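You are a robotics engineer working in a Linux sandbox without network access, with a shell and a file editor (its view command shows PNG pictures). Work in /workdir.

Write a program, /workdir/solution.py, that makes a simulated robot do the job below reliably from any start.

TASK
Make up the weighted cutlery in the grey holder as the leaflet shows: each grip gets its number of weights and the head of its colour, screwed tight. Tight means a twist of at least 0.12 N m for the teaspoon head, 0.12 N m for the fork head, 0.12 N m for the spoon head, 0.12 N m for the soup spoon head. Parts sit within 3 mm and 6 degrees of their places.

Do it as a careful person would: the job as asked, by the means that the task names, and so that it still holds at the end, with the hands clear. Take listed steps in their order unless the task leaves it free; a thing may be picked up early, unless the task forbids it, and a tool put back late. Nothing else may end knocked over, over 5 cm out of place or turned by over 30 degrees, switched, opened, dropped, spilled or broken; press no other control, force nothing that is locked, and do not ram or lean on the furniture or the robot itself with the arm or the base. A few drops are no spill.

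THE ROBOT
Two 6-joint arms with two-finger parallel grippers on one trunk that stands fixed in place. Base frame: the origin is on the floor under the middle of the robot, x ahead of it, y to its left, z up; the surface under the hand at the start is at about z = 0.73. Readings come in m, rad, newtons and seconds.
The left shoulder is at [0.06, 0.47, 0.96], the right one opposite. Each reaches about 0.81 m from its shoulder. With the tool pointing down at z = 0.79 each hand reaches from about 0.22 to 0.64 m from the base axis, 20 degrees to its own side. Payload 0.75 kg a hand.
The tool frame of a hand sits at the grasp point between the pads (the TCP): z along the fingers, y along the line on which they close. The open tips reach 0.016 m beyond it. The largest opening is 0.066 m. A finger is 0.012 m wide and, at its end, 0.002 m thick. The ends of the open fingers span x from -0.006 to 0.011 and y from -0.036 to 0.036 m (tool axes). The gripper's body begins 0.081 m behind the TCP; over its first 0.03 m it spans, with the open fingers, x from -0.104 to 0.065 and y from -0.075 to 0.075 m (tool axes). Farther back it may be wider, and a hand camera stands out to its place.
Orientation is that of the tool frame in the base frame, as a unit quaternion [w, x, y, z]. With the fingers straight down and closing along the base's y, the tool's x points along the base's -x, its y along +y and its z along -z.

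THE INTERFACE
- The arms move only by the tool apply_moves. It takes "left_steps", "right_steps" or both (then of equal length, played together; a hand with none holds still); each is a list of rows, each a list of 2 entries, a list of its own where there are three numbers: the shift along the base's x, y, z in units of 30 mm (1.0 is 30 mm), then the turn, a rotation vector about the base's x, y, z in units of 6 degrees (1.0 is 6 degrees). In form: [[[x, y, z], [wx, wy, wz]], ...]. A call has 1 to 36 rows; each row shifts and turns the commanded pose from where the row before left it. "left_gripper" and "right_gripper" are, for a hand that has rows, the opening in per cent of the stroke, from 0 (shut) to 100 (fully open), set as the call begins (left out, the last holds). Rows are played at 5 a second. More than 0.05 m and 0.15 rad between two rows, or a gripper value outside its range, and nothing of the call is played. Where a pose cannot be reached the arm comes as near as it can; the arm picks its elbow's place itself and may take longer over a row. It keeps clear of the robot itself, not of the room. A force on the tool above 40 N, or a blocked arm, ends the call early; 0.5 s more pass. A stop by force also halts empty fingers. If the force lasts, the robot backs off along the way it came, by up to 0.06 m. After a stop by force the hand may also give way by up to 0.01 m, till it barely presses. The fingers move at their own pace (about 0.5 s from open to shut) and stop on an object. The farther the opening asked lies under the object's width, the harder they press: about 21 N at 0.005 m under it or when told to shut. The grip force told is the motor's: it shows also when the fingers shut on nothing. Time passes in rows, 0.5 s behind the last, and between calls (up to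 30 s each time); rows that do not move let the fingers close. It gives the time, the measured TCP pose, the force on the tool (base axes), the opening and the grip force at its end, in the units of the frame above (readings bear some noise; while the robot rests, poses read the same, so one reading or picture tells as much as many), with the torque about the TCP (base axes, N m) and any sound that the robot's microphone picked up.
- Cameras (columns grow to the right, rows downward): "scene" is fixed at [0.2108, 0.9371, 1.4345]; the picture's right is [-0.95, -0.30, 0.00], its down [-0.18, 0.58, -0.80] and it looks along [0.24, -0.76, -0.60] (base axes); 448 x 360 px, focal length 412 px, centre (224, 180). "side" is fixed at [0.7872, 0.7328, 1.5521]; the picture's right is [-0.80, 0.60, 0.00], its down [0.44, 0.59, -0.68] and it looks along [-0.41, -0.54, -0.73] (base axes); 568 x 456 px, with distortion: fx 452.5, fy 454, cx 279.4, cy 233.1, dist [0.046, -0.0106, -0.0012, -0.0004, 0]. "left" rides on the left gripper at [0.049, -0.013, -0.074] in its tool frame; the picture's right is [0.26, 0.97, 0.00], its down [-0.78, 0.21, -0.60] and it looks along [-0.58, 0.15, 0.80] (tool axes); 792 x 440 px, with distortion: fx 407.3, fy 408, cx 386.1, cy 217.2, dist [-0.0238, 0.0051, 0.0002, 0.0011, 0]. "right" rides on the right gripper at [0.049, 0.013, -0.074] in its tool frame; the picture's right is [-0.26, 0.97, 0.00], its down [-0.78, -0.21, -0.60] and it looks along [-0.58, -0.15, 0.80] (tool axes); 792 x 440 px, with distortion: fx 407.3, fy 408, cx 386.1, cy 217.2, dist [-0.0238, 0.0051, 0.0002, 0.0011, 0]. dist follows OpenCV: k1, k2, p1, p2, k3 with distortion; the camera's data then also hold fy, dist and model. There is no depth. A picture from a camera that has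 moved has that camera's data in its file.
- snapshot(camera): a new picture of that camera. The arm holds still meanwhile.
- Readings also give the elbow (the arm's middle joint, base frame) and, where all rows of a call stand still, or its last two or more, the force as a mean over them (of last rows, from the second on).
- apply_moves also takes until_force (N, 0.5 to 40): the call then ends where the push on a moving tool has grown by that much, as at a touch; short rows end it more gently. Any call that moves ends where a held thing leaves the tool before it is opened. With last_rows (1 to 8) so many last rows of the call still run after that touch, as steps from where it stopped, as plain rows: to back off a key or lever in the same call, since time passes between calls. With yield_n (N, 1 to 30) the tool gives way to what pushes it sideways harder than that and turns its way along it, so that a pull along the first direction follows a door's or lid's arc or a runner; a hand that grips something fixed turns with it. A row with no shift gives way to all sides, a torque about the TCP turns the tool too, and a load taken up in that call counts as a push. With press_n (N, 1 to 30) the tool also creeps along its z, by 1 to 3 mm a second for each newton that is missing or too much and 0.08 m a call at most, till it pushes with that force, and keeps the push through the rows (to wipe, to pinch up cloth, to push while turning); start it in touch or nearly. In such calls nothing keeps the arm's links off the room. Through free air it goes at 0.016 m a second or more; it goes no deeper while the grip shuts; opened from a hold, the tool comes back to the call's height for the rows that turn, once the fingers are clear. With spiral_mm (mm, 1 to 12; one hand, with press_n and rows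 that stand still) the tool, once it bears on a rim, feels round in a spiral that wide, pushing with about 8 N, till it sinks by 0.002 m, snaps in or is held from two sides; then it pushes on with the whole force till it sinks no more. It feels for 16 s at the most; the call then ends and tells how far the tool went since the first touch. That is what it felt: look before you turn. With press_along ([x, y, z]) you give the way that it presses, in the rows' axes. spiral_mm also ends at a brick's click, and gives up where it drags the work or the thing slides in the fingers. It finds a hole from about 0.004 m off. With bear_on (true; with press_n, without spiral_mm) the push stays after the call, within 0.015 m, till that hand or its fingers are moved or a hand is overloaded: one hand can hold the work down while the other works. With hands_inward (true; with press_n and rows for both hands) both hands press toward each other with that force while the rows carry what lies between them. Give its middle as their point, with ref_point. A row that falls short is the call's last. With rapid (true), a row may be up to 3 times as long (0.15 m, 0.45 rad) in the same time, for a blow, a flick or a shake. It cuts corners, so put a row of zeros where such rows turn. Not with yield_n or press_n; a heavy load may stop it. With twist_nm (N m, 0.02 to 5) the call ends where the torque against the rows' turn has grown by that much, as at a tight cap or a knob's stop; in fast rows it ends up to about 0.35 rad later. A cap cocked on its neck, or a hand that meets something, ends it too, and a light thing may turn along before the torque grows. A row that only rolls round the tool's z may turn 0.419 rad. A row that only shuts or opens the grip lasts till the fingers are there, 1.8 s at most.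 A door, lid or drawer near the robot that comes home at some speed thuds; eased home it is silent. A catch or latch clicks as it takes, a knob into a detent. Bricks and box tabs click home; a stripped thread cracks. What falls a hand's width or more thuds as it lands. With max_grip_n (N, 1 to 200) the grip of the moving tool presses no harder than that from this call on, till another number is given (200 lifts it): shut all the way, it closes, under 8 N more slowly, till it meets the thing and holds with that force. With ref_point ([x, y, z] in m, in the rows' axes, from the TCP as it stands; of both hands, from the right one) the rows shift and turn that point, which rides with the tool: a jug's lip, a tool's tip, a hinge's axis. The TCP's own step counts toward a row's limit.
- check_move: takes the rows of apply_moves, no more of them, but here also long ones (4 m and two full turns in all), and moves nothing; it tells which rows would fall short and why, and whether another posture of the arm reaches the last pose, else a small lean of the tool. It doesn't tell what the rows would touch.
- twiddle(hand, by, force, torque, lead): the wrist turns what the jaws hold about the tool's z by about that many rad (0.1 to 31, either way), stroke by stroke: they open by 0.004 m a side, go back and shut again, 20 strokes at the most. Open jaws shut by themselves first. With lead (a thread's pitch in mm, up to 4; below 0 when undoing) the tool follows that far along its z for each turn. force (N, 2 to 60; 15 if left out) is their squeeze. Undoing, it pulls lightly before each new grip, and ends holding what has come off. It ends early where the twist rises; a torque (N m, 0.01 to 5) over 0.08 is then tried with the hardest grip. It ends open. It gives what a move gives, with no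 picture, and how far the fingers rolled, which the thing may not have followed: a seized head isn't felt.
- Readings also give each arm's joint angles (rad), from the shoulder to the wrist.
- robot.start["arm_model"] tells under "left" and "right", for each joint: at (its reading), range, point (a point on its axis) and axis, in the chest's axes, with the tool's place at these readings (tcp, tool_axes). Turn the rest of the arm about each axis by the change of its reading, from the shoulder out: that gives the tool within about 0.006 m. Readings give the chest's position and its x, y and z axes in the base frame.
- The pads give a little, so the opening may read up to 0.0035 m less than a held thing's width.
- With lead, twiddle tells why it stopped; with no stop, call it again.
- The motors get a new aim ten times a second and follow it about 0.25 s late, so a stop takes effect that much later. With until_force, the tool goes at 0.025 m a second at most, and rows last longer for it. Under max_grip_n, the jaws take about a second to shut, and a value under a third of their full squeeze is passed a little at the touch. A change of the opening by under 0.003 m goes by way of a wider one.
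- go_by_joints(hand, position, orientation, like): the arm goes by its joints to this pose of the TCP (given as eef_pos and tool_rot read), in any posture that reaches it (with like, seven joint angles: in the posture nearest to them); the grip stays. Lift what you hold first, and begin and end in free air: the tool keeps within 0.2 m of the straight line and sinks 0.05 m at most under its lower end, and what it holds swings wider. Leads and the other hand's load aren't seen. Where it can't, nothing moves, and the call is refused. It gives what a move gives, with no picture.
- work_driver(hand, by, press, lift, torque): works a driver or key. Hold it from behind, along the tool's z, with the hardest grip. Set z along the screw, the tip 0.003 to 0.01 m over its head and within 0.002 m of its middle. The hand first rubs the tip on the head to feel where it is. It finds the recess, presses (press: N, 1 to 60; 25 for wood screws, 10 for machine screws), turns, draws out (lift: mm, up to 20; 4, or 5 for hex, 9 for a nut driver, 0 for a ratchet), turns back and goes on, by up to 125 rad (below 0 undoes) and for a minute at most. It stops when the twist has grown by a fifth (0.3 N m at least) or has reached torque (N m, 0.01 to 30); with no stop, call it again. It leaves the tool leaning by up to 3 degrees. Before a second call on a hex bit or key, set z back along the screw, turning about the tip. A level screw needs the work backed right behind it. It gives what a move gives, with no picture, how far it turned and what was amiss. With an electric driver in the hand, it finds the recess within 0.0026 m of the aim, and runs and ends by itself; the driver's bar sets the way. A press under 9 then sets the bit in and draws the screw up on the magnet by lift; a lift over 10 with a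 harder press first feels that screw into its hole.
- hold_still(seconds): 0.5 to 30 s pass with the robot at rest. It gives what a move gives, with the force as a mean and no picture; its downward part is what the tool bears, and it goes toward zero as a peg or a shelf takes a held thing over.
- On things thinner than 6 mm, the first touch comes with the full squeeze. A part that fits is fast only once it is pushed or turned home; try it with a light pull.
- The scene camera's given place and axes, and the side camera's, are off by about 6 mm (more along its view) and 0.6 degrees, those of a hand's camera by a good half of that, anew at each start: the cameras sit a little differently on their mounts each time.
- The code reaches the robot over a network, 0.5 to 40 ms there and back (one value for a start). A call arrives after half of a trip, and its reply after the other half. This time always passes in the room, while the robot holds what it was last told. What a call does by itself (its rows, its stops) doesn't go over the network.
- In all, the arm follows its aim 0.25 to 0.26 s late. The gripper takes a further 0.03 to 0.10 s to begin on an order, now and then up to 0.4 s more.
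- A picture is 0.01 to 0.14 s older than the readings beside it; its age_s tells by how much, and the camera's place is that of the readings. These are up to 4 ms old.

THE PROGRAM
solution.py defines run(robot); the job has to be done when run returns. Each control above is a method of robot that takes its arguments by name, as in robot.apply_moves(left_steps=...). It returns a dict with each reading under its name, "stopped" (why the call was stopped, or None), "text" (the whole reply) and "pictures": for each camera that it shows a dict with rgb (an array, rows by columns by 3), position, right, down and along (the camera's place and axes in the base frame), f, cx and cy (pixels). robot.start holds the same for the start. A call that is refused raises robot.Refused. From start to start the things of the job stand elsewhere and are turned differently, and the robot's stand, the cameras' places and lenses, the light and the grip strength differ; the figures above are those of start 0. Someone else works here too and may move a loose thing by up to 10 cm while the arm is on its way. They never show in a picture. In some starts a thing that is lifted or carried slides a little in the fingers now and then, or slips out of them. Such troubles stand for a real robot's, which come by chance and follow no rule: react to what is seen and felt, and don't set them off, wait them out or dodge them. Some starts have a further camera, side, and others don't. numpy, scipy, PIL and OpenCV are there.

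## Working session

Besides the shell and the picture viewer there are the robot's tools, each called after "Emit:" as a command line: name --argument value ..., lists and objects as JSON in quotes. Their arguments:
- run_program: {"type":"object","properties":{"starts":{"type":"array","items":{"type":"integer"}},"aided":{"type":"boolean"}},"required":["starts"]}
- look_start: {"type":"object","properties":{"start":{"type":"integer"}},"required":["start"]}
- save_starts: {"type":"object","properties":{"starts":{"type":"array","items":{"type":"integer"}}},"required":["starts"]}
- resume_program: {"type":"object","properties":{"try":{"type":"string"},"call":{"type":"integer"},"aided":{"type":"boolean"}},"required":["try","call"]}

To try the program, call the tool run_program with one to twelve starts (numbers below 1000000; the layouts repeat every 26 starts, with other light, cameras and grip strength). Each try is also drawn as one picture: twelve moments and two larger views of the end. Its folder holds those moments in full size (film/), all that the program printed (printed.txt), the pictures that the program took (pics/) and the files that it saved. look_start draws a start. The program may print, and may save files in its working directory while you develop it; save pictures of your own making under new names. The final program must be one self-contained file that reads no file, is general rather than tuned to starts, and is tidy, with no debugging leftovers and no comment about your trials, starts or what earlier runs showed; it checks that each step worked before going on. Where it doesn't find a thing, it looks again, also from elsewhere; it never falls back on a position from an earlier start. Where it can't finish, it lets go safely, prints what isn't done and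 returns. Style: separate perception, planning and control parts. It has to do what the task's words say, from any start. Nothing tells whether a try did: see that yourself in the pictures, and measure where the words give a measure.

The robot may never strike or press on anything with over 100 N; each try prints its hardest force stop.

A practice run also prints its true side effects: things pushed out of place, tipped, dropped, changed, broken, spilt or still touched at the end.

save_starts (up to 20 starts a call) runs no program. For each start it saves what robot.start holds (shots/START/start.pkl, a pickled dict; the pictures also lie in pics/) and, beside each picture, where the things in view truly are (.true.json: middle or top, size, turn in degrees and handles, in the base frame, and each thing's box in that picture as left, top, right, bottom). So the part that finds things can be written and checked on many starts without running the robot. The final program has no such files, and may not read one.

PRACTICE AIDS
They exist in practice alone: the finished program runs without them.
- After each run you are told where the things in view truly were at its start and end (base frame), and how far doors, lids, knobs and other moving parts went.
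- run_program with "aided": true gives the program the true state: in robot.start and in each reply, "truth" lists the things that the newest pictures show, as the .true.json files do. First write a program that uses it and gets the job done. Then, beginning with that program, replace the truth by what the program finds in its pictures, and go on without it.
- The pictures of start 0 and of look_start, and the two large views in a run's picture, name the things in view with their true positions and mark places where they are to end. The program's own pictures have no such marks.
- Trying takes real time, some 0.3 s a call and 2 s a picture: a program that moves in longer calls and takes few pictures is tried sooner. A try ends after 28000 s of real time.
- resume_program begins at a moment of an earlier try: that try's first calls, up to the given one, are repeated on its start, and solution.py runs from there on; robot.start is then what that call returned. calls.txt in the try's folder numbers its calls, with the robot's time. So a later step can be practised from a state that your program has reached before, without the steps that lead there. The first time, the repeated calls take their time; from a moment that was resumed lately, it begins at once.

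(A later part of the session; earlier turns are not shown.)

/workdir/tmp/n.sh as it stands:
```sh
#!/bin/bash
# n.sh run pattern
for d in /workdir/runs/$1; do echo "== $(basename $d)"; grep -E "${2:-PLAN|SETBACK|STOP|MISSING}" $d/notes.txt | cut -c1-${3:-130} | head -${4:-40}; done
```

Emit:
run_program --starts '[3,4,5,12,23,2,11,20]' --aided true

```text
start 3: the program ran to its end; ended at 665 s after 355 calls; force stops 0; side effects: cut grip blue is still touched; picture: runs/021_start3/film.png
truly, at the start (base frame, m): cutlery grip middle [0.476, 0.356, 0.784], turned 144.0 degrees; grip weight middle [0.631, 0.047, 0.74], turned 121.0 degrees; cutlery grip middle [0.57, 0.423, 0.784], turned -64.0 degrees; grip weight middle [0.601, 0.1, 0.74], turned 133.0 degrees; grip weight middle [0.314, -0.223, 0.74], turned -137.0 degrees; cutlery grip middle [0.609, -0.02, 0.784], turned -164.0 degrees; grip weight middle [0.39, 0.056, 0.74], turned -2.0 degrees; grip weight middle [0.271, -0.208, 0.74], turned -46.0 degrees; grip weight middle [0.579, 0.31, 0.74], turned -85.0 degrees; cutlery grip middle [0.556, 0.239, 0.784], turned -24.0 degrees; grip weight middle [0.347, 0.107, 0.74], turned -17.0 degrees; grip weight middle [0.618, 0.23, 0.74], turned 168.0 degrees; grip weight middle [0.422, -0.1, 0.74], turned -77.0 degrees; grip weight middle [0.231, 0.269, 0.74], turned 118.0 degrees; teaspoon head middle [0.358, -0.133, 0.781], turned 46.0 degrees; fork head middle [0.594, -0.136, 0.799], turned -103.0 degrees
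truly, at the end (base frame, m): cutlery grip middle [0.47, 0.175, 0.792], turned 180.0 degrees; grip weight middle [0.631, 0.047, 0.74], turned 121.0 degrees; cutlery grip middle [0.47, 0.108, 0.792], turned -89.0 degrees; grip weight middle [0.281, 0.042, 0.746], turned 42.0 degrees; grip weight middle [0.314, -0.223, 0.74], turned -137.0 degrees; cutlery grip middle [0.28, 0.042, 0.784], turned 150.0 degrees; grip weight middle [0.39, 0.056, 0.74], turned -2.0 degrees; grip weight middle [0.271, -0.208, 0.74], turned -46.0 degrees; cutlery grip middle [0.47, -0.023, 0.792], turned -90.0 degrees; grip weight middle [0.47, 0.107, 0.774], turned 171.0 degrees; grip weight middle [0.422, -0.1, 0.74], turned -77.0 degrees; grip weight middle [0.469, 0.108, 0.754], turned -52.0 degrees; teaspoon head middle [0.358, -0.133, 0.781], turned 46.0 degrees; fork head middle [0.594, -0.136, 0.799], turned -103.0 degrees; spoon head middle [0.449, -0.325, 0.79], turned 29.0 degrees; soup spoon head middle [0.343, -0.022, 0.786], turned 122.0 degrees
Stopped: the brass weight has slipped
Stopped: the brass weight has slipped
Not done: the blue grip has 0 of 3 weights; the red grip has 0 of 4 weights; the yellow head is not screwed tight; the green head is not screwed tight; the blue head is not screwed tight; the red head is not screwed tight
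real 999 cpu 75 mem 224 setbacks 6

start 4: the program ran to its end; ended at 1703 s after 857 calls; force stops 0; side effects: cut soup spoon is still touched; picture: runs/021_start4/film.png
truly, at the start (base frame, m): cutlery grip middle [0.355, 0.244, 0.784], turned 152.0 degrees; grip weight middle [0.407, 0.096, 0.74], turned 18.0 degrees; cutlery grip middle [0.385, 0.394, 0.784], turned 178.0 degrees; grip weight middle [0.671, 0.128, 0.74], turned 93.0 degrees; grip weight middle [0.4, -0.031, 0.74], turned -72.0 degrees; cutlery grip middle [0.701, 0.519, 0.784], turned -25.0 degrees; grip weight middle [0.445, 0.312, 0.74], turned 111.0 degrees; grip weight middle [0.43, -0.161, 0.74], turned 79.0 degrees; grip weight middle [0.632, 0.485, 0.74], turned -8.0 degrees; cutlery grip middle [0.426, 0.187, 0.784], turned -85.0 degrees; grip weight middle [0.536, -0.342, 0.74], turned -50.0 degrees; grip weight middle [0.519, 0.538, 0.74], turned -78.0 degrees; grip weight middle [0.586, -0.349, 0.74], turned -161.0 degrees; grip weight middle [0.579, 0.241, 0.74], turned -34.0 degrees; teaspoon head middle [0.606, 0.074, 0.781], turned -146.0 degrees; fork head middle [0.59, -0.094, 0.799], turned -91.0 degrees
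truly, at the end (base frame, m): cutlery grip middle [0.52, 0.174, 0.792], turned 179.0 degrees; grip weight middle [0.519, 0.042, 0.794], turned -9.0 degrees; cutlery grip middle [0.52, 0.108, 0.792], turned 177.0 degrees; grip weight middle [0.52, 0.041, 0.774], turned 59.0 degrees; grip weight middle [0.52, -0.023, 0.754], turned -88.0 degrees; cutlery grip middle [0.52, 0.042, 0.792], turned -2.0 degrees; grip weight middle [0.521, 0.108, 0.774], turned 90.0 degrees; grip weight middle [0.52, -0.023, 0.774], turned 48.0 degrees; grip weight middle [0.521, 0.108, 0.754], turned -48.0 degrees; cutlery grip middle [0.52, -0.024, 0.792], turned -3.0 degrees; grip weight middle [0.52, -0.024, 0.794], turned -58.0 degrees; grip weight middle [0.519, 0.174, 0.754], turned -124.0 degrees; grip weight middle [0.52, -0.023, 0.814], turned -125.0 degrees; grip weight middle [0.52, 0.043, 0.754], turned -11.0 degrees; teaspoon head middle [0.52, 0.174, 0.883], turned 153.0 degrees; fork head middle [0.52, 0.108, 0.894], turned 67.0 degrees
CAP
real 2382 cpu 95 mem 219 setbacks 3

start 5: the program ran to its end; ended at 483 s after 253 calls; force stops 0; side effects: cut grip yellow is still touched; picture: runs/021_start5/film.png
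truly, at the start (base frame, m): cutlery grip middle [0.45, 0.23, 0.784], turned 82.0 degrees; grip weight middle [0.444, -0.237, 0.74], turned -51.0 degrees; cutlery grip middle [0.443, 0.312, 0.784], turned -126.0 degrees; grip weight middle [0.27, 0.078, 0.74], turned -176.0 degrees; grip weight middle [0.669, -0.131, 0.74], turned -46.0 degrees; cutlery grip middle [0.603, 0.079, 0.784], turned -126.0 degrees; grip weight middle [0.73, 0.347, 0.74], turned -86.0 degrees; grip weight middle [0.586, -0.023, 0.74], turned -66.0 degrees; grip weight middle [0.354, 0.065, 0.74], turned -166.0 degrees; cutlery grip middle [0.35, 0.305, 0.784], turned -117.0 degrees; grip weight middle [0.433, -0.051, 0.74], turned -22.0 degrees; grip weight middle [0.574, 0.326, 0.74], turned 32.0 degrees; grip weight middle [0.586, 0.028, 0.74], turned 12.0 degrees; grip weight middle [0.581, 0.199, 0.74], turned 75.0 degrees; teaspoon head middle [0.666, 0.048, 0.781], turned -11.0 degrees; fork head middle [0.524, -0.221, 0.799], turned -86.0 degrees
truly, at the end (base frame, m): cutlery grip middle [0.29, -0.01, 0.749], turned -20.0 degrees; grip weight middle [0.444, -0.237, 0.74], turned -51.0 degrees; cutlery grip middle [0.52, 0.058, 0.792], turned -180.0 degrees; grip weight middle [0.27, 0.078, 0.74], turned -176.0 degrees; grip weight middle [0.669, -0.131, 0.74], turned -46.0 degrees; cutlery grip middle [0.52, -0.008, 0.792], turned 89.0 degrees; grip weight middle [0.304, 0.026, 0.744], turned 161.0 degrees; grip weight middle [0.617, -0.115, 0.74], turned -61.0 degrees; grip weight middle [0.354, 0.065, 0.74], turned -166.0 degrees; cutlery grip middle [0.521, -0.074, 0.792], turned 90.0 degrees; grip weight middle [0.433, -0.051, 0.74], turned -22.0 degrees; grip weight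 middle [0.574, 0.326, 0.74], turned 32.0 degrees; grip weight middle [0.351, -0.022, 0.74], turned -88.0 degrees; grip weight middle [0.581, 0.199, 0.74], turned 75.0 degrees; teaspoon head middle [0.348, -0.121, 0.781], turned -95.0 degrees; fork head middle [0.524, -0.221, 0.799], turned -86.0 degrees
Stopped: the brass weight has slipped
Stopped: the brass weight has slipped
Not done: the yellow grip has 0 of 1 weights; the green grip has 0 of 2 weights; the blue grip has 0 of 3 weights; the red grip has 0 of 4 weights; the yellow head is not screwed tight; the green head is not screwed tight; the blue head is not screwed tight; the red head is not screwed tight
real 737 cpu 66 mem 215 setbacks 5

start 12: the program ran to its end; ended at 1672 s after 837 calls; force stops 0; side effects: none; picture: runs/021_start12/film.png
truly, at the start (base frame, m): cutlery grip middle [0.48, 0.31, 0.784], turned -62.0 degrees; grip weight middle [0.573, 0.147, 0.74], turned 90.0 degrees; cutlery grip middle [0.332, 0.323, 0.784], turned -168.0 degrees; grip weight middle [0.577, 0.062, 0.74], turned 2.0 degrees; grip weight middle [0.479, -0.304, 0.74], turned -70.0 degrees; cutlery grip middle [0.407, 0.344, 0.784], turned 110.0 degrees; grip weight middle [0.532, 0.228, 0.74], turned 63.0 degrees; grip weight middle [0.373, 0.013, 0.74], turned 79.0 degrees; grip weight middle [0.601, 0.247, 0.74], turned -53.0 degrees; cutlery grip middle [0.309, 0.269, 0.784], turned -89.0 degrees; grip weight middle [0.374, -0.024, 0.74], turned -91.0 degrees; grip weight middle [0.324, 0.151, 0.74], turned 26.0 degrees; grip weight middle [0.309, -0.024, 0.74], turned 79.0 degrees; grip weight middle [0.444, 0.428, 0.74], turned 100.0 degrees; teaspoon head middle [0.365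, -0.313, 0.781], turned 42.0 degrees; fork head middle [0.535, -0.098, 0.799], turned -86.0 degrees
truly, at the end (base frame, m): cutlery grip middle [0.47, 0.174, 0.792], turned -92.0 degrees; grip weight middle [0.47, 0.042, 0.774], turned 97.0 degrees; cutlery grip middle [0.47, 0.108, 0.792], turned -91.0 degrees; grip weight middle [0.47, 0.041, 0.794], turned -61.0 degrees; grip weight middle [0.47, -0.023, 0.814], turned -67.0 degrees; cutlery grip middle [0.47, 0.042, 0.792], turned -2.0 degrees; grip weight middle [0.47, 0.108, 0.774], turned -23.0 degrees; grip weight middle [0.471, -0.023, 0.754], turned 109.0 degrees; grip weight middle [0.47, 0.109, 0.754], turned -99.0 degrees; cutlery grip middle [0.47, -0.024, 0.792], turned 88.0 degrees; grip weight middle [0.47, -0.023, 0.794], turned -117.0 degrees; grip weight middle [0.47, 0.042, 0.754], turned 24.0 degrees; grip weight middle [0.47, -0.024, 0.774], turned 56.0 degrees; grip weight middle [0.469, 0.174, 0.754], turned 73.0 degrees; teaspoon head middle [0.47, 0.174, 0.883], turned -109.0 degrees; fork head middle [0.47, 0.108, 0.894], turned -117.0 degrees
Done.
real 2396 cpu 100 mem 224 setbacks 1

start 23: the program ran to its end; ended at 437 s after 238 calls; force stops 0; side effects: cut grip green is still touched; picture: runs/021_start23/film.png
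truly, at the start (base frame, m): cutlery grip middle [0.614, 0.119, 0.784], turned -155.0 degrees; grip weight middle [0.523, -0.213, 0.74], turned -90.0 degrees; cutlery grip middle [0.631, 0.27, 0.784], turned -5.0 degrees; grip weight middle [0.412, 0.069, 0.74], turned -69.0 degrees; cutlery grip middle [0.679, 0.516, 0.784], turned -177.0 degrees; grip weight middle [0.37, 0.323, 0.74], turned 20.0 degrees; grip weight middle [0.525, -0.132, 0.74], turned -138.0 degrees; grip weight middle [0.529, 0.484, 0.74], turned -142.0 degrees; cutlery grip middle [0.37, 0.128, 0.784], turned 99.0 degrees; grip weight middle [0.424, 0.133, 0.74], turned -156.0 degrees; grip weight middle [0.426, 0.203, 0.74], turned 54.0 degrees; grip weight middle [0.419, 0.012, 0.74], turned 56.0 degrees; grip weight middle [0.724, 0.413, 0.74], turned -159.0 degrees; teaspoon head middle [0.3, -0.155, 0.781], turned -180.0 degrees; fork head middle [0.641, -0.092, 0.799], turned -101.0 degrees; spoon head middle [0.495, -0.259, 0.741], turned 73.0 degrees
truly, at the end (base frame, m): cutlery grip middle [0.52, 0.174, 0.792], turned -90.0 degrees; cutlery grip middle [0.328, 0.119, 0.745], turned 6.0 degrees; grip weight middle [0.412, 0.069, 0.74], turned -69.0 degrees; grip weight middle [0.349, 0.052, 0.74], turned -50.0 degrees; cutlery grip middle [0.52, 0.042, 0.792], turned -180.0 degrees; grip weight middle [0.345, 0.125, 0.744], turned -69.0 degrees; grip weight middle [0.525, -0.132, 0.74], turned -138.0 degrees; grip weight middle [0.521, 0.174, 0.754], turned -168.0 degrees; cutlery grip middle [0.52, -0.024, 0.792], turned 0.0 degrees; grip weight middle [0.424, 0.133, 0.74], turned -156.0 degrees; grip weight middle [0.426, 0.203, 0.74], turned 54.0 degrees; grip weight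 middle [0.419, 0.012, 0.74], turned 56.0 degrees; grip weight middle [0.364, 0.131, 0.743], turned 113.0 degrees; teaspoon head middle [0.3, -0.155, 0.781], turned -180.0 degrees; fork head middle [0.641, -0.092, 0.799], turned -101.0 degrees; spoon head middle [0.495, -0.259, 0.741], turned 73.0 degrees
Stopped: the brass weight has slipped
Stopped: the brass weight has slipped
Not done: the green grip has 1 of 2 weights; the blue grip has 0 of 3 weights; the red grip has 0 of 4 weights; the yellow head is not screwed tight; the green head is not screwed tight; the blue head is not screwed tight; the red head is not screwed tight
real 675 cpu 52 mem 214 setbacks 5

start 2: the program ran to its end; ended at 1701 s after 848 calls; force stops 0; side effects: none; picture: runs/021_start2/film.png
truly, at the start (base frame, m): cutlery grip middle [0.406, 0.216, 0.784], turned -126.0 degrees; grip weight middle [0.42, -0.095, 0.74], turned 137.0 degrees; cutlery grip middle [0.494, 0.286, 0.784], turned 40.0 degrees; grip weight middle [0.601, 0.011, 0.74], turned -40.0 degrees; grip weight middle [0.58, -0.072, 0.74], turned 71.0 degrees; cutlery grip middle [0.504, 0.35, 0.784], turned 10.0 degrees; grip weight middle [0.639, 0.309, 0.74], turned -49.0 degrees; grip weight middle [0.743, -0.413, 0.74], turned -120.0 degrees; grip weight middle [0.375, 0.124, 0.74], turned -160.0 degrees; cutlery grip middle [0.601, 0.065, 0.784], turned 109.0 degrees; grip weight middle [0.339, -0.124, 0.74], turned 68.0 degrees; grip weight middle [0.563, 0.12, 0.74], turned 11.0 degrees; grip weight middle [0.368, -0.24, 0.74], turned -124.0 degrees; grip weight middle [0.437, 0.046, 0.74], turned -29.0 degrees; teaspoon head middle [0.517, -0.211, 0.781], turned -88.0 degrees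; fork head middle [0.591, -0.143, 0.799], turned -93.0 degrees
truly, at the end (base frame, m): cutlery grip middle [0.52, 0.124, 0.792], turned -90.0 degrees; cutlery grip middle [0.52, 0.058, 0.792], turned 90.0 degrees; grip weight middle [0.52, 0.059, 0.814], turned 19.0 degrees; grip weight middle [0.52, 0.059, 0.794], turned -150.0 degrees; cutlery grip middle [0.52, -0.008, 0.792], turned 180.0 degrees; grip weight middle [0.519, 0.124, 0.754], turned -35.0 degrees; grip weight middle [0.52, -0.073, 0.754], turned -52.0 degrees; grip weight middle [0.52, 0.058, 0.754], turned -162.0 degrees; cutlery grip middle [0.52, -0.074, 0.792], turned -90.0 degrees; grip weight middle [0.519, -0.009, 0.794], turned -36.0 degrees; grip weight middle [0.519, -0.008, 0.754], turned 23.0 degrees; grip weight middle [0.519, -0.008, 0.814], turned 98.0 degrees; grip weight middle [0.52, 0.059, 0.774], turned 27.0 degrees; teaspoon head middle [0.517, -0.211, 0.781], turned -88.0 degrees; fork head middle [0.263, -0.161, 0.792], turned 125.0 degrees; spoon head middle [0.295, -0.275, 0.79], turned 77.0 degrees
CAP
real 2318 cpu 178 mem 240 setbacks 8

start 11: the program ran to its end; ended at 465 s after 250 calls; force stops 0; side effects: cut grip green is still touched; picture: runs/021_start11/film.png
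truly, at the start (base frame, m): cutlery grip middle [0.581, -0.022, 0.784], turned -34.0 degrees; grip weight middle [0.338, -0.052, 0.74], turned 52.0 degrees; cutlery grip middle [0.482, 0.19, 0.784], turned -166.0 degrees; grip weight middle [0.553, 0.13, 0.74], turned -90.0 degrees; grip weight middle [0.378, -0.323, 0.74], turned -176.0 degrees; cutlery grip middle [0.579, 0.483, 0.784], turned 32.0 degrees; grip weight middle [0.529, 0.082, 0.74], turned -92.0 degrees; grip weight middle [0.331, -0.491, 0.74], turned 61.0 degrees; grip weight middle [0.447, 0.439, 0.74], turned -29.0 degrees; cutlery grip middle [0.622, 0.309, 0.784], turned 146.0 degrees; grip weight middle [0.351, 0.056, 0.74], turned 18.0 degrees; grip weight middle [0.38, -0.101, 0.74], turned 72.0 degrees; grip weight middle [0.525, -0.065, 0.74], turned 12.0 degrees; grip weight middle [0.347, 0.005, 0.74], turned 25.0 degrees; teaspoon head middle [0.565, -0.413, 0.781], turned -116.0 degrees; fork head middle [0.562, -0.121, 0.799], turned -107.0 degrees
truly, at the end (base frame, m): cutlery grip middle [0.47, 0.074, 0.792], turned 0.0 degrees; grip weight middle [0.338, -0.052, 0.74], turned 52.0 degrees; cutlery grip middle [0.281, -0.052, 0.749], turned 161.0 degrees; grip weight middle [0.293, -0.016, 0.744], turned -135.0 degrees; grip weight middle [0.378, -0.323, 0.74], turned -176.0 degrees; cutlery grip middle [0.47, -0.058, 0.792], turned 0.0 degrees; grip weight middle [0.287, -0.035, 0.746], turned -45.0 degrees; grip weight middle [0.331, -0.491, 0.74], turned 61.0 degrees; grip weight middle [0.471, 0.074, 0.754], turned -85.0 degrees; cutlery grip middle [0.469, -0.125, 0.792], turned 0.0 degrees; grip weight middle [0.351, 0.056, 0.74], turned 18.0 degrees; grip weight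 middle [0.38, -0.101, 0.74], turned 72.0 degrees; grip weight middle [0.268, 0.043, 0.74], turned 132.0 degrees; grip weight middle [0.347, 0.005, 0.74], turned 25.0 degrees; teaspoon head middle [0.565, -0.413, 0.781], turned -116.0 degrees; fork head middle [0.562, -0.121, 0.799], turned -107.0 degrees
Stopped: the brass weight has slipped
Stopped: the brass weight has slipped
Not done: the green grip has 1 of 2 weights; the blue grip has 0 of 3 weights; the red grip has 0 of 4 weights; the yellow head is not screwed tight; the green head is not screwed tight; the blue head is not screwed tight; the red head is not screwed tight
real 741 cpu 61 mem 224 setbacks 4

start 20: the program ran to its end; ended at 459 s after 256 calls; force stops 0; side effects: cut weight7 is still touched; picture: runs/021_start20/film.png
truly, at the start (base frame, m): cutlery grip middle [0.484, 0.376, 0.784], turned -109.0 degrees; grip weight middle [0.536, -0.251, 0.74], turned 173.0 degrees; cutlery grip middle [0.593, 0.391, 0.784], turned -15.0 degrees; grip weight middle [0.63, 0.081, 0.74], turned 102.0 degrees; grip weight middle [0.402, 0.03, 0.74], turned -18.0 degrees; cutlery grip middle [0.613, 0.203, 0.784], turned 75.0 degrees; grip weight middle [0.587, 0.084, 0.74], turned -78.0 degrees; grip weight middle [0.456, -0.126, 0.74], turned -79.0 degrees; grip weight middle [0.388, 0.445, 0.74], turned 160.0 degrees; cutlery grip middle [0.493, 0.213, 0.784], turned -8.0 degrees; grip weight middle [0.436, -0.079, 0.74], turned 10.0 degrees; grip weight middle [0.727, 0.327, 0.74], turned -153.0 degrees; grip weight middle [0.323, -0.34, 0.74], turned 132.0 degrees; grip weight middle [0.58, -0.001, 0.74], turned -15.0 degrees; teaspoon head middle [0.597, -0.418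, 0.781], turned 133.0 degrees; fork head middle [0.589, -0.169, 0.799], turned -79.0 degrees
truly, at the end (base frame, m): cutlery grip middle [0.521, 0.124, 0.792], turned -90.0 degrees; grip weight middle [0.536, -0.251, 0.74], turned 173.0 degrees; cutlery grip middle [0.521, 0.058, 0.792], turned -90.0 degrees; grip weight middle [0.295, -0.077, 0.74], turned 31.0 degrees; grip weight middle [0.402, 0.03, 0.74], turned -18.0 degrees; cutlery grip middle [0.52, -0.009, 0.792], turned 0.0 degrees; grip weight middle [0.355, 0.103, 0.74], turned -128.0 degrees; grip weight middle [0.456, -0.126, 0.74], turned -79.0 degrees; grip weight middle [0.52, 0.124, 0.754], turned -160.0 degrees; cutlery grip middle [0.52, -0.074, 0.792], turned 0.0 degrees; grip weight middle [0.436, -0.079, 0.74], turned 10.0 degrees; grip weight middle [0.524, 0.057, 0.866], turned 128.0 degrees; grip weight middle [0.323, -0.34, 0.74], turned 132.0 degrees; grip weight middle [0.271, 0.084, 0.74], turned -115.0 degrees; teaspoon head middle [0.597, -0.418, 0.781], turned 133.0 degrees; fork head middle [0.589, -0.169, 0.799], turned -79.0 degrees
Stopped: there is no place for the brass weight
Stopped: there is no place for the brass weight
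Not done: the green grip has 0 of 2 weights; the blue grip has 0 of 3 weights; the red grip has 0 of 4 weights; the yellow head is not screwed tight; the green head is not screwed tight; the blue head is not screwed tight; the red head is not screwed tight
real 719 cpu 61 mem 214 setbacks 4
```

```bash
cd /workdir; for s in 3 5 23 11 20 2; do echo == $s; grep -E -B5 -m1 "dropped 0.0[12]" runs/021_start$s/notes.txt | cut -c1-170; done; tmp/n.sh "021_start[24]" "SETBACK|STOP [^s]|MISS|REFU|CHECKPOINT head|gap" 130 30;  tmp/n.sh "021_start12" "SETBACK|STOP [^s]|MISS|REFU|CHECKPOINT [hgo]|gap" 130 40
```

```text
== 3
[215] held [-0.28 -0.08  0.1   0.53 -0.05 -0.75]
[215] anchor [-0.02  0.27  0.12  0.25  0.01 -0.13] [ 0.04 -0.03 -0.    0.07 -0.09  0.19]
[216] arrive [ 0.41  0.6   0.29 -0.8   1.64  7.06]
[220] in 0.2937 -0.163 [-0.79  0.65 -6.16] [0.19 0.62 0.11] [-4.4, 3.6, 2.9]
[221] open []
[222] dropped 0.0272
== 5
[238] held [-0.11  0.9   0.07 -0.03  0.01 -0.02]
[238] anchor [-0.12  0.05 -0.11  0.01  0.13  0.17] [-0.01  0.04 -0.02 -0.07  0.09 -0.06]
[239] arrive [ 0.24 -0.52 -0.09  1.5  -0.13 11.42]
[242] in 0.2389 0.4371 [-0.39  1.65 -5.56] [0.24 0.69 0.74] [-3.1, 2.1, 3.4]
[243] open [': thud']
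[244] dropped 0.0268
== 23
[220] held [ 0.04  0.19  0.01  0.52 -0.09 -0.61]
[220] anchor [-0.08  0.3   0.28  0.83 -0.12 -0.06] [-0.03 -0.02  0.01 -0.26  0.09  0.14]
[221] arrive [-0.02  0.31 -0.02 -1.38  0.57  9.68]
[227] in 0.2124 0.9167 [ 0.03  0.66 -5.08] [ 0.32  0.42 -0.03] [-5.3, 3.6, 2.6]
[228] open []
[229] dropped 0.027
== 11
[231] held [ 0.02  0.21 -0.04  0.22 -0.18 -0.4 ]
[231] anchor [ 0.13  0.12  0.39 -0.17 -0.41 -0.06] [-0.05  0.01 -0.01  0.11  0.    0.11]
[232] arrive [ 0.63 -0.25  0.1   0.96 -0.01  7.45]
[239] in 0.8454 -0.8632 [ 0.05  0.24 -6.86] [-0.12  0.95  0.88] [-0.4, 0.7, 3.2]
[240] open []
[241] dropped 0.0274
== 20
== 2
[379] held [-0.28  0.21 -0.02  0.38  0.02 -0.49]
[379] anchor [-0.03 -0.02 -0.36 -0.13  0.27 -0.09] [ 0.01  0.02  0.03  0.02 -0.22 -0.08]
[380] arrive [ 0.16  0.29 -0.01 -0.77  0.72  9.04]
[384] in 0.6266 -0.8632 [-0.02  1.12 -6.86] [ 0.45  0.24 -0.29] [2.3, -1.7, 4.1]
[385] open []
[386] dropped 0.0281
== 021_start2
[93] SETBACK the brass weight is not where it was [0.61 0.02 0.74]
[271] SETBACK the hand was stopped [0.52 0.07 0.89]
[277] MISSING 1 ['grey holder', 'yellow head', 'wood rack', 'blue head', 'red head', 'green head', 'yellow grip', 'green grip', 'b
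[298] MISSING 1 ['grey holder', 'yellow head', 'wood rack', 'blue head', 'red head', 'green head', 'yellow grip', 'green grip', 'b
[320] MISSING 1 ['grey holder', 'yellow head', 'wood rack', 'blue head', 'red head', 'green head', 'yellow grip', 'green grip', 'b
[388] SETBACK the hand was stopped [0.53 0.06 0.88]
[395] MISSING 2 ['grey holder', 'yellow head', 'wood rack', 'blue head', 'red head', 'green head', 'yellow grip', 'green grip', 'b
[416] MISSING 2 ['grey holder', 'yellow head', 'wood rack', 'blue head', 'red head', 'green head', 'yellow grip', 'green grip', 'b
[438] MISSING 2 ['grey holder', 'yellow head', 'wood rack', 'blue head', 'red head', 'green head', 'yellow grip', 'green grip', 'b
[547] SETBACK the brass weight has slipped [ 0.52 -0.01  0.86]
[549] SETBACK the arm was stopped on its way [ 0.52 -0.01  0.89]
[561] MISSING 3 ['grey holder', 'yellow head', 'wood rack', 'blue head', 'red head', 'green head', 'yellow grip', 'green grip', 'b
[583] MISSING 3 ['grey holder', 'yellow head', 'wood rack', 'blue head', 'red head', 'green head', 'yellow grip', 'green grip', 'b
[605] MISSING 3 ['grey holder', 'yellow head', 'wood rack', 'blue head', 'red head', 'green head', 'yellow grip', 'green grip', 'b
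[671] SETBACK a weight is not to be found None
[671] MISSING 3 ['grey holder', 'yellow head', 'wood rack', 'blue head', 'red head', 'green head', 'yellow grip', 'green grip', 'b
[693] MISSING 3 ['grey holder', 'yellow head', 'wood rack', 'blue head', 'red head', 'green head', 'yellow grip', 'green grip', 'b
[715] MISSING 3 ['grey holder', 'yellow head', 'wood rack', 'blue head', 'red head', 'green head', 'yellow grip', 'green grip', 'b
[737] SETBACK a weight is not to be found None
[737] MISSING 3 ['grey holder', 'yellow head', 'wood rack', 'blue head', 'red head', 'green head', 'yellow grip', 'green grip', 'b
[759] MISSING 3 ['grey holder', 'yellow head', 'wood rack', 'blue head', 'red head', 'green head', 'yellow grip', 'green grip', 'b
[781] MISSING 3 ['grey holder', 'yellow head', 'wood rack', 'blue head', 'red head', 'green head', 'yellow grip', 'green grip', 'b
[803] SETBACK a weight is not to be found None
[803] MISSING 3 ['grey holder', 'yellow head', 'wood rack', 'blue head', 'red head', 'green head', 'yellow grip', 'green grip', 'b
[825] MISSING 3 ['grey holder', 'yellow head', 'wood rack', 'blue head', 'red head', 'green head', 'yellow grip', 'green grip', 'b
[847] MISSING 3 ['grey holder', 'yellow head', 'wood rack', 'blue head', 'red head', 'green head', 'yellow grip', 'green grip', 'b
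== 021_start4
[62] SETBACK the red head is not where it was left [0.33 0.02 0.75]
[199] SETBACK the brass weight is not where it was [0.63 0.48 0.74]
[411] SETBACK things have shifted by the green head None
[439] gap 6.838 False
[518] gap 0.5788 True
[518] CHECKPOINT head_green
[552] gap 6.733 False
[612] gap 0.9944 True
[612] CHECKPOINT head_yellow
[642] gap 6.069 False
[713] gap 0.7182 True
[713] CHECKPOINT head_blue
[749] gap 6.296 False
== 021_start12
[106] CHECKPOINT grip1
[129] CHECKPOINT grip2
[150] CHECKPOINT grip3
[173] CHECKPOINT grip4
[244] SETBACK the brass weight is not where it was [0.33 0.15 0.74]
[426] CHECKPOINT on_green
[431] gap 6.66 False
[498] gap 0.7942 True
[498] CHECKPOINT head_green
[549] CHECKPOINT on_yellow
[551] gap 6.565 False
[619] gap 1.135 True
[619] CHECKPOINT head_yellow
[641] CHECKPOINT on_blue
[643] gap 6.503 False
[702] gap 0.7082 True
[702] CHECKPOINT head_blue
[727] CHECKPOINT on_red
[729] gap 5.922 False
[836] gap 0.2348 True
[836] CHECKPOINT head_red
```

```bash
cd /workdir && wc -l src/*.py && cat src/g_job.py
```

```text
   153 src/a_common.py
   144 src/b_kinematics.py
   323 src/c_vision.py
   458 src/d_world.py
   538 src/e_planning.py
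   177 src/f_control.py
   307 src/g_job.py
   156 src/h_run.py
  2256 total
# ======================================================================================
# The job: moving about and looking
# ======================================================================================

class Workshop:
    """The two hands, and what they know of the table."""

    def __init__(self, robot):
        self.arms = [Arm(name, robot.start) for name in HANDS]
        self.hands = {arm: Hand(robot, arm) for arm in self.arms}
        self.world = World({arm.hand: arm for arm in self.arms})
        self.lookouts = {arm: Lookout(arm) for arm in self.arms}
        self.samples = {arm: View(arm, robot.start, robot.start["pictures"][arm.hand]) for arm in self.arms}

    @property
    def room(self):
        return Room.of(self.world)

    def travel(self, hand, goal, opening=None):
        """Goes to a posture by a clear way; the fingers take their new opening once the hand has risen."""
        figures = [Figure(hand.arm, width, hand.load, hand.held) for width in (hand.width, opening or hand.width)]
        legs = route(hand.arm, self.room, figures, hand.joints, goal) if np.isfinite(goal).all() else None
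        if legs is None:
            raise Setback("there is no clear way")
        rests = (0, 0, 2) if len(legs[2]) > 1 else (0, 2, 0)
        for leg, rest, order in zip(legs, rests, (None, opening, None)):
            if len(leg) > 1 and not hand.follow(leg, 0.8 if hand.load else 1.0, rest, opening=order):
                raise Setback("the arm was stopped on its way", hand.tool[:3, 3])

    def park(self, hand):
        if np.abs(hand.joints - parking(hand.arm)).max() > 0.2:
            self.travel(hand, parking(hand.arm))

    def take(self, arm):
        """Parks the other hand and gives that of this arm."""
        for hand in self.hands.values():
            if hand.arm is not arm:
                self.park(hand)
        return self.hands[arm]

    def look_over(self, arm, points, count, fading=0.35):
        """Pictures from above that together show the points best."""
        hand, need, views = self.take(arm), np.ones(len(points)), []
        for _ in range(count):
            posture, shown = self.lookouts[arm].choose(self.room, self.samples[arm], points, need)
            need *= fading ** shown
            self.travel(hand, posture, OPEN)
            views.append(hand.look())
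        return views

    def half_table(self, arm):
        table = grid(*[np.arange(low + 0.05, high - 0.05, 0.03) for low, high in TABLE_AREA.T], [TABLE_Z])
        return table[table[:, 1] * np.sign(arm.shoulder[1]) > -0.12]

    def survey(self):
        """Calibrates both arms and their cameras, and finds the things."""
        world, views = self.world, []
        for arm in self.arms:
            views += self.look_over(arm, self.half_table(arm), 6)
            fit_mount(arm, views[-6:])
        world.place_cameras(views)
        world.calibrate(views)
        for arm in self.arms[::-1]:
            points = surface(world.holder)[::12] if world.holder else self.half_table(arm)
            views += self.look_over(arm, points, 2, 1.0)
        if not world.calibrate(views):
            raise Setback("the holder is not to be seen")
        world.leaflet = find_leaflet(views)
        world.take_stock(views)

    def take_in(self, views):
        seen, _ = self.world.update(views)
        for grip in self.world.loose("grip"):
            if not grip.end_known:
                self.world.find_bore(grip, views)
        return seen

    def look_around(self, spot, radius=0.12):
        """Looks at a part of the table anew; gives the known things that were seen."""
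        points = grid(*[np.linspace(-radius, radius, 7) + middle for middle in spot[:2]], [TABLE_Z])
        arm = min(self.arms, key=lambda arm: np.linalg.norm(arm.shoulder - spot))
        return self.take_in(self.look_over(arm, points, 3, 0.6))

    def look_everywhere(self):
        self.take_in([view for arm in self.arms for view in self.look_over(arm, self.half_table(arm), 5)])


# ======================================================================================
# The job: handling a part
# ======================================================================================

TWIST = 0.15


class Handler(Workshop):
    """The steps of taking a part and putting it somewhere. Each checks itself and raises a Setback."""

    def pick_up(self, pick):
        """Takes a part and lifts it a little; gives the hand."""
        thing, grasp, world = pick.thing, pick.grasp, self.world
        hand, planned = self.take(pick.arm), inverse(thing.pose) @ pick.tool
        viewpoint = vantage(self.room, pick)
        self.travel(hand, pick.arm.joints_for(viewpoint), grasp.opening)
        view = hand.look()
        found = world.measure(view, thing)
        if found is None:
            world.replace(thing, None)
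            raise Setback(f"the {thing} is not where it was", thing.middle)
        _, new = world.update([view])
        if found is not thing or new:
            raise Setback(f"things have shifted by the {thing}")
        tool = view.local(thing.pose) @ planned
        if not np.allclose(viewpoint, shifted(pick.tool, pick.way_out)):
            self.travel(hand, pick.arm.joints_for(shifted(tool, pick.way_out)))
        hand.straight(shifted(tool, EZ * 3 * MM))
        note("arrive", difference(hand.tool, tool) * U)
        hand.home_in(tool, 1.3 * MM)
        held = inverse(hand.tool) @ tool @ pick.held
        held[1, 3] = 0.0
        hand.shut()
        note("pick", thing, difference(hand.tool, tool) * U, "width", hand.width)
        if not hand.grips(grasp):
            hand.open(grasp.opening)
            hand.straight(shifted(hand.tool, pick.way_out))
            raise Setback(f"the {thing} was not gripped", thing.middle)
        world.replace(thing, None)
        hand.load, hand.grasp, hand.held = thing, grasp, held
        hand.straight(shifted(hand.tool, EZ * LIFT), rest=2)
        self.check_hold(hand)
        return hand

    def check_hold(self, hand):
        """Looks how the part sits in the fingers; gives the view."""
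        if not hand.grips(hand.grasp):
            raise Setback(f"the {hand.load} has slipped", hand.tool[:3, 3])
        view = hand.look()
        seen = self.world.held_pose(view, hand.load, hand.held) if holds_body(hand.load, hand.grasp) else None
        note("held", None if seen is None else difference(seen, hand.held) * U)
        hand.held = hand.held if seen is None else seen
        return view

    def aim(self, hand, place):
        """Brings the held part over its place and looks; gives the pose that the part is to have."""
        thing, world = hand.load, self.world
        for _ in range(3):
            tools, scores = place.choices(hand.arm, self.room, thing, hand.grasp, hand.held)
            if not np.isfinite(scores.max()):
                raise Setback(f"the {thing} can't be brought to its place as it is held")
            goal, before = tools[scores.argmax()], hand.held
            self.travel(hand, hand.arm.joints_for(shifted(goal, EZ * place.hover)))
            view = self.check_hold(hand)
            carried_part = [Thing(thing.kind, thing.colour, hand.tool @ hand.held)]
            world.update([view], carried_part)
            target = place.pose
            if place.anchor and place.anchor.kind == "grip":
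                seen = world.present_pose(view, place.anchor, freedom(1.2, 2, 1, 0.3), carried_part)
                note("anchor", None if seen is None else difference(seen @ place.offset, target) * U, view.jitter * U)
                target = target if seen is None else shifted(target, difference(seen @ place.offset, target)[3:])
            if np.linalg.norm(difference(hand.held, before) * [0.1, 0.1, 0.1, 1, 1, 1]) < 7 * MM:
                spin = heading((inverse(place.pose) @ goal @ before)[:3, 0])
                return view.local(target @ pose(about(EZ, spin)))
        raise Setback(f"the {thing} keeps sliding in the fingers")

    def lower(self, hand, target, depth):
        """Lines the held part up just over an opening and lowers it; says whether it went all the way."""
        goal, foot = target @ inverse(hand.held), hand.held[:3, 3]
        mouth, inside = target[:3, 3] + EZ * depth, min(depth, 8 * MM)
        hand.straight(shifted(goal, EZ * (depth + 7 * MM)))
        note("arrive", difference(hand.tool, goal) * U)
        miss = hand.line_up(foot, mouth, 0.7 * MM if depth else 3 * MM)
        short = hand.dip(foot, mouth[2] - inside, 1 * MM)
        note("in", miss / MM, short / MM, (carried(hand.tool, foot) - mouth) / MM, difference(hand.tool, goal)[:3] / DEG, hand.reading[hand.name + "_force"])
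        if depth > inside and short < 3.5 * MM:
            hand.straight(goal, pace=0.25)
            short = hand.dip(foot, target[2, 3], 1 * MM)
            note("down", difference(hand.tool, goal) * U, hand.reading[hand.name + "_force"])
        return short < 3.5 * MM or not depth

    def let_go(self, hand, place):
        """Opens the fingers; says whether the part has left them. A weight has to drop down the bore."""
        thing, grasp = hand.load, hand.grasp
        if place.turn:
            hand.trace(arc(shifted(hand.tool, -EZ * 4 * MM), carried(hand.tool, hand.held[:3, 3]), -place.turn), 0.5)
        if not hand.grips(grasp):
            raise Setback(f"the {thing} has slipped", hand.tool[:3, 3])
        hand.open(grasp.opening)
        note("open", hand.reading["text"].split("heard")[1:])
        if place.anchor and thing.kind == "weight":
            hand.shut()
            note("dropped", hand.width)
            if hand.width > 5 * MM:
                return False
        hand.load = None
        return True

    def put_down(self, hand, place):
        """Leaves the held part at a place and backs away; gives the pose at which it was left."""
        for _ in range(3):
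            if self.lower(hand, self.aim(hand, place), place.depth):
                left_at = hand.tool @ hand.held
                if self.let_go(hand, place):
                    hand.straight(backed(hand.tool, RETREAT), rest=2)
                    return left_at
            hand.straight(shifted(hand.tool, EZ * (place.depth + 8 * MM)))
        raise Setback(f"the {hand.load} does not go in")

    def confirm(self, hand, thing):
        """Makes sure that a part that has been let go is where it should be."""
        world = self.world
        world.things.append(thing)
        seen = thing in world.update([hand.look()])[0] or thing in self.look_around(thing.middle, 0.05)
        off = difference(thing.pose, thing.guess)
        note("confirm", thing, seen, off * U)
        if not seen or thing.seated and (np.linalg.norm(off[:2]) > 5 * DEG or np.linalg.norm(off[3:]) > 5 * MM):
            world.replace(thing, None)
            raise Setback(f"the {thing} is not where it was left", thing.middle)

    def set_aside(self, hand, place):
        thing = hand.load
        left_at = self.put_down(hand, place)
        resting = nudged(place.pose, difference(left_at, place.pose) * [0, 0, 1, 1, 1, 0])
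        part = Thing(thing.kind, thing.colour, resting)
        part.end_known = thing.end_known
        self.confirm(hand, part)

    def free_hands(self):
        """Sets down what a hand still holds, and opens a hand that has lost its part."""
        for hand in self.hands.values():
            thing = hand.load
            if thing and hand.width > hand.grasp.widths[0] / 2:
                for place in free_places(self.room, thing):
                    if np.isfinite(place.choices(hand.arm, self.room, thing, hand.grasp, hand.held)[1].max()):
                        return self.set_aside(hand, place)
                raise Setback(f"there is no place for the {thing}")
            hand.load = None

    def recover(self, setback):
        """After a setback: frees the hands and looks at the places where things may have changed."""
        spots = []
        for _ in range(4):
            note("SETBACK", setback, setback.near)
            spots += [] if setback.near is None else [setback.near]
            try:
                self.free_hands()
                while spots:
                    self.look_around(spots.pop())
                return
            except Setback as further:
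                setback = further
        raise setback

    def turn_home(self, hand, strokes, head, gap):
        """Turns a head stroke by stroke from the gap that it has; says whether it came up tight."""
        def tool(azimuth):
            return shifted(head @ tool_on_part(strokes.grasp, azimuth), -EZ * min(sunk, gap))

        sunk, stops, span = 0.0, 0, strokes.first - strokes.last
        middle = azimuth = (strokes.first + strokes.last) / 2
        hand.straight(tool(middle), rest=0)
        while stops < 2 and sunk < gap + 1.5 * THREAD_PITCH:
            hand.trace(shifted(tool(np.linspace(azimuth, strokes.first, 30)), EZ * 2 * MM), 1.0, 2)
            hand.home_in(tool(strokes.first), 2.5 * MM)
            hand.shut()
            before = hand.tool
            note("  shut", hand.width, difference(hand.tool, tool(strokes.first)) * U)
            if not hand.grips(strokes.grasp):
                hand.open(strokes.grasp.opening)
                hand.straight(backed(hand.tool))
                raise Setback("the collar was not gripped", head[:3, 3])
            done = hand.trace(tool(np.linspace(strokes.first, strokes.last, 30)), 0.8, 1, twist_nm=TWIST)
            turn = -difference(hand.tool, before)[2]
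            r = hand.reading
            note("  stroke", round(turn / DEG), "of", round(span / DEG), "sunk", sunk / MM, difference(hand.tool, tool(strokes.first - turn)) * U, r[hand.name + "_force"], r[hand.name + "_torque"], r["text"].split("heard")[1:])
            stops = 0 if done else stops + 1 if turn < 35 * DEG else 1
            sunk += THREAD_PITCH * turn / (2 * np.pi)
            azimuth = strokes.first - turn
            hand.open(strokes.grasp.opening)
        hand.trace(tool(np.linspace(azimuth, middle, 30)), 1.0, 0)
        hand.straight(backed(tool(middle)), rest=2)
        return stops == 2

    def screw(self, grip, head):
        """Screws a head that stands on its grip home; says whether it is tight.

        It is, if the gap is closed and the twist has stopped the hand, or the pads have slid round it.
        """
        world, tight = self.world, False
        strokes = plan_strokes(self.arms, self.room.without(head), grip)
        if strokes is None:
            raise Setback(f"there is no room to turn the {head}")
        note("strokes", strokes.arm.hand, strokes.grasp.lean / DEG, strokes.first / DEG, strokes.last / DEG)
        hand = self.take(strokes.arm)
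        entry = backed(head_on(grip, THREAD_LENGTH).pose @ tool_on_part(strokes.grasp, (strokes.first + strokes.last) / 2))
        self.travel(hand, hand.arm.joints_for(entry), strokes.grasp.opening)
        for rounds_left in (3, 2, 1, 0):
            view = hand.look()
            world.replace(head, None)
            world.update([view], [head])
            head, gap = world.head_gap(view, grip)
            world.things.append(head)
            note("gap", None if gap is None else gap / MM, tight)
            if gap is None:
                raise Setback(f"the {head} can't be made out")
            closed = gap < 2.2 * MM
            if tight and closed or not rounds_left:
                return tight and closed
            tight = self.turn_home(hand, strokes, view.local(head.pose), max(gap, 0.0)) or closed
```

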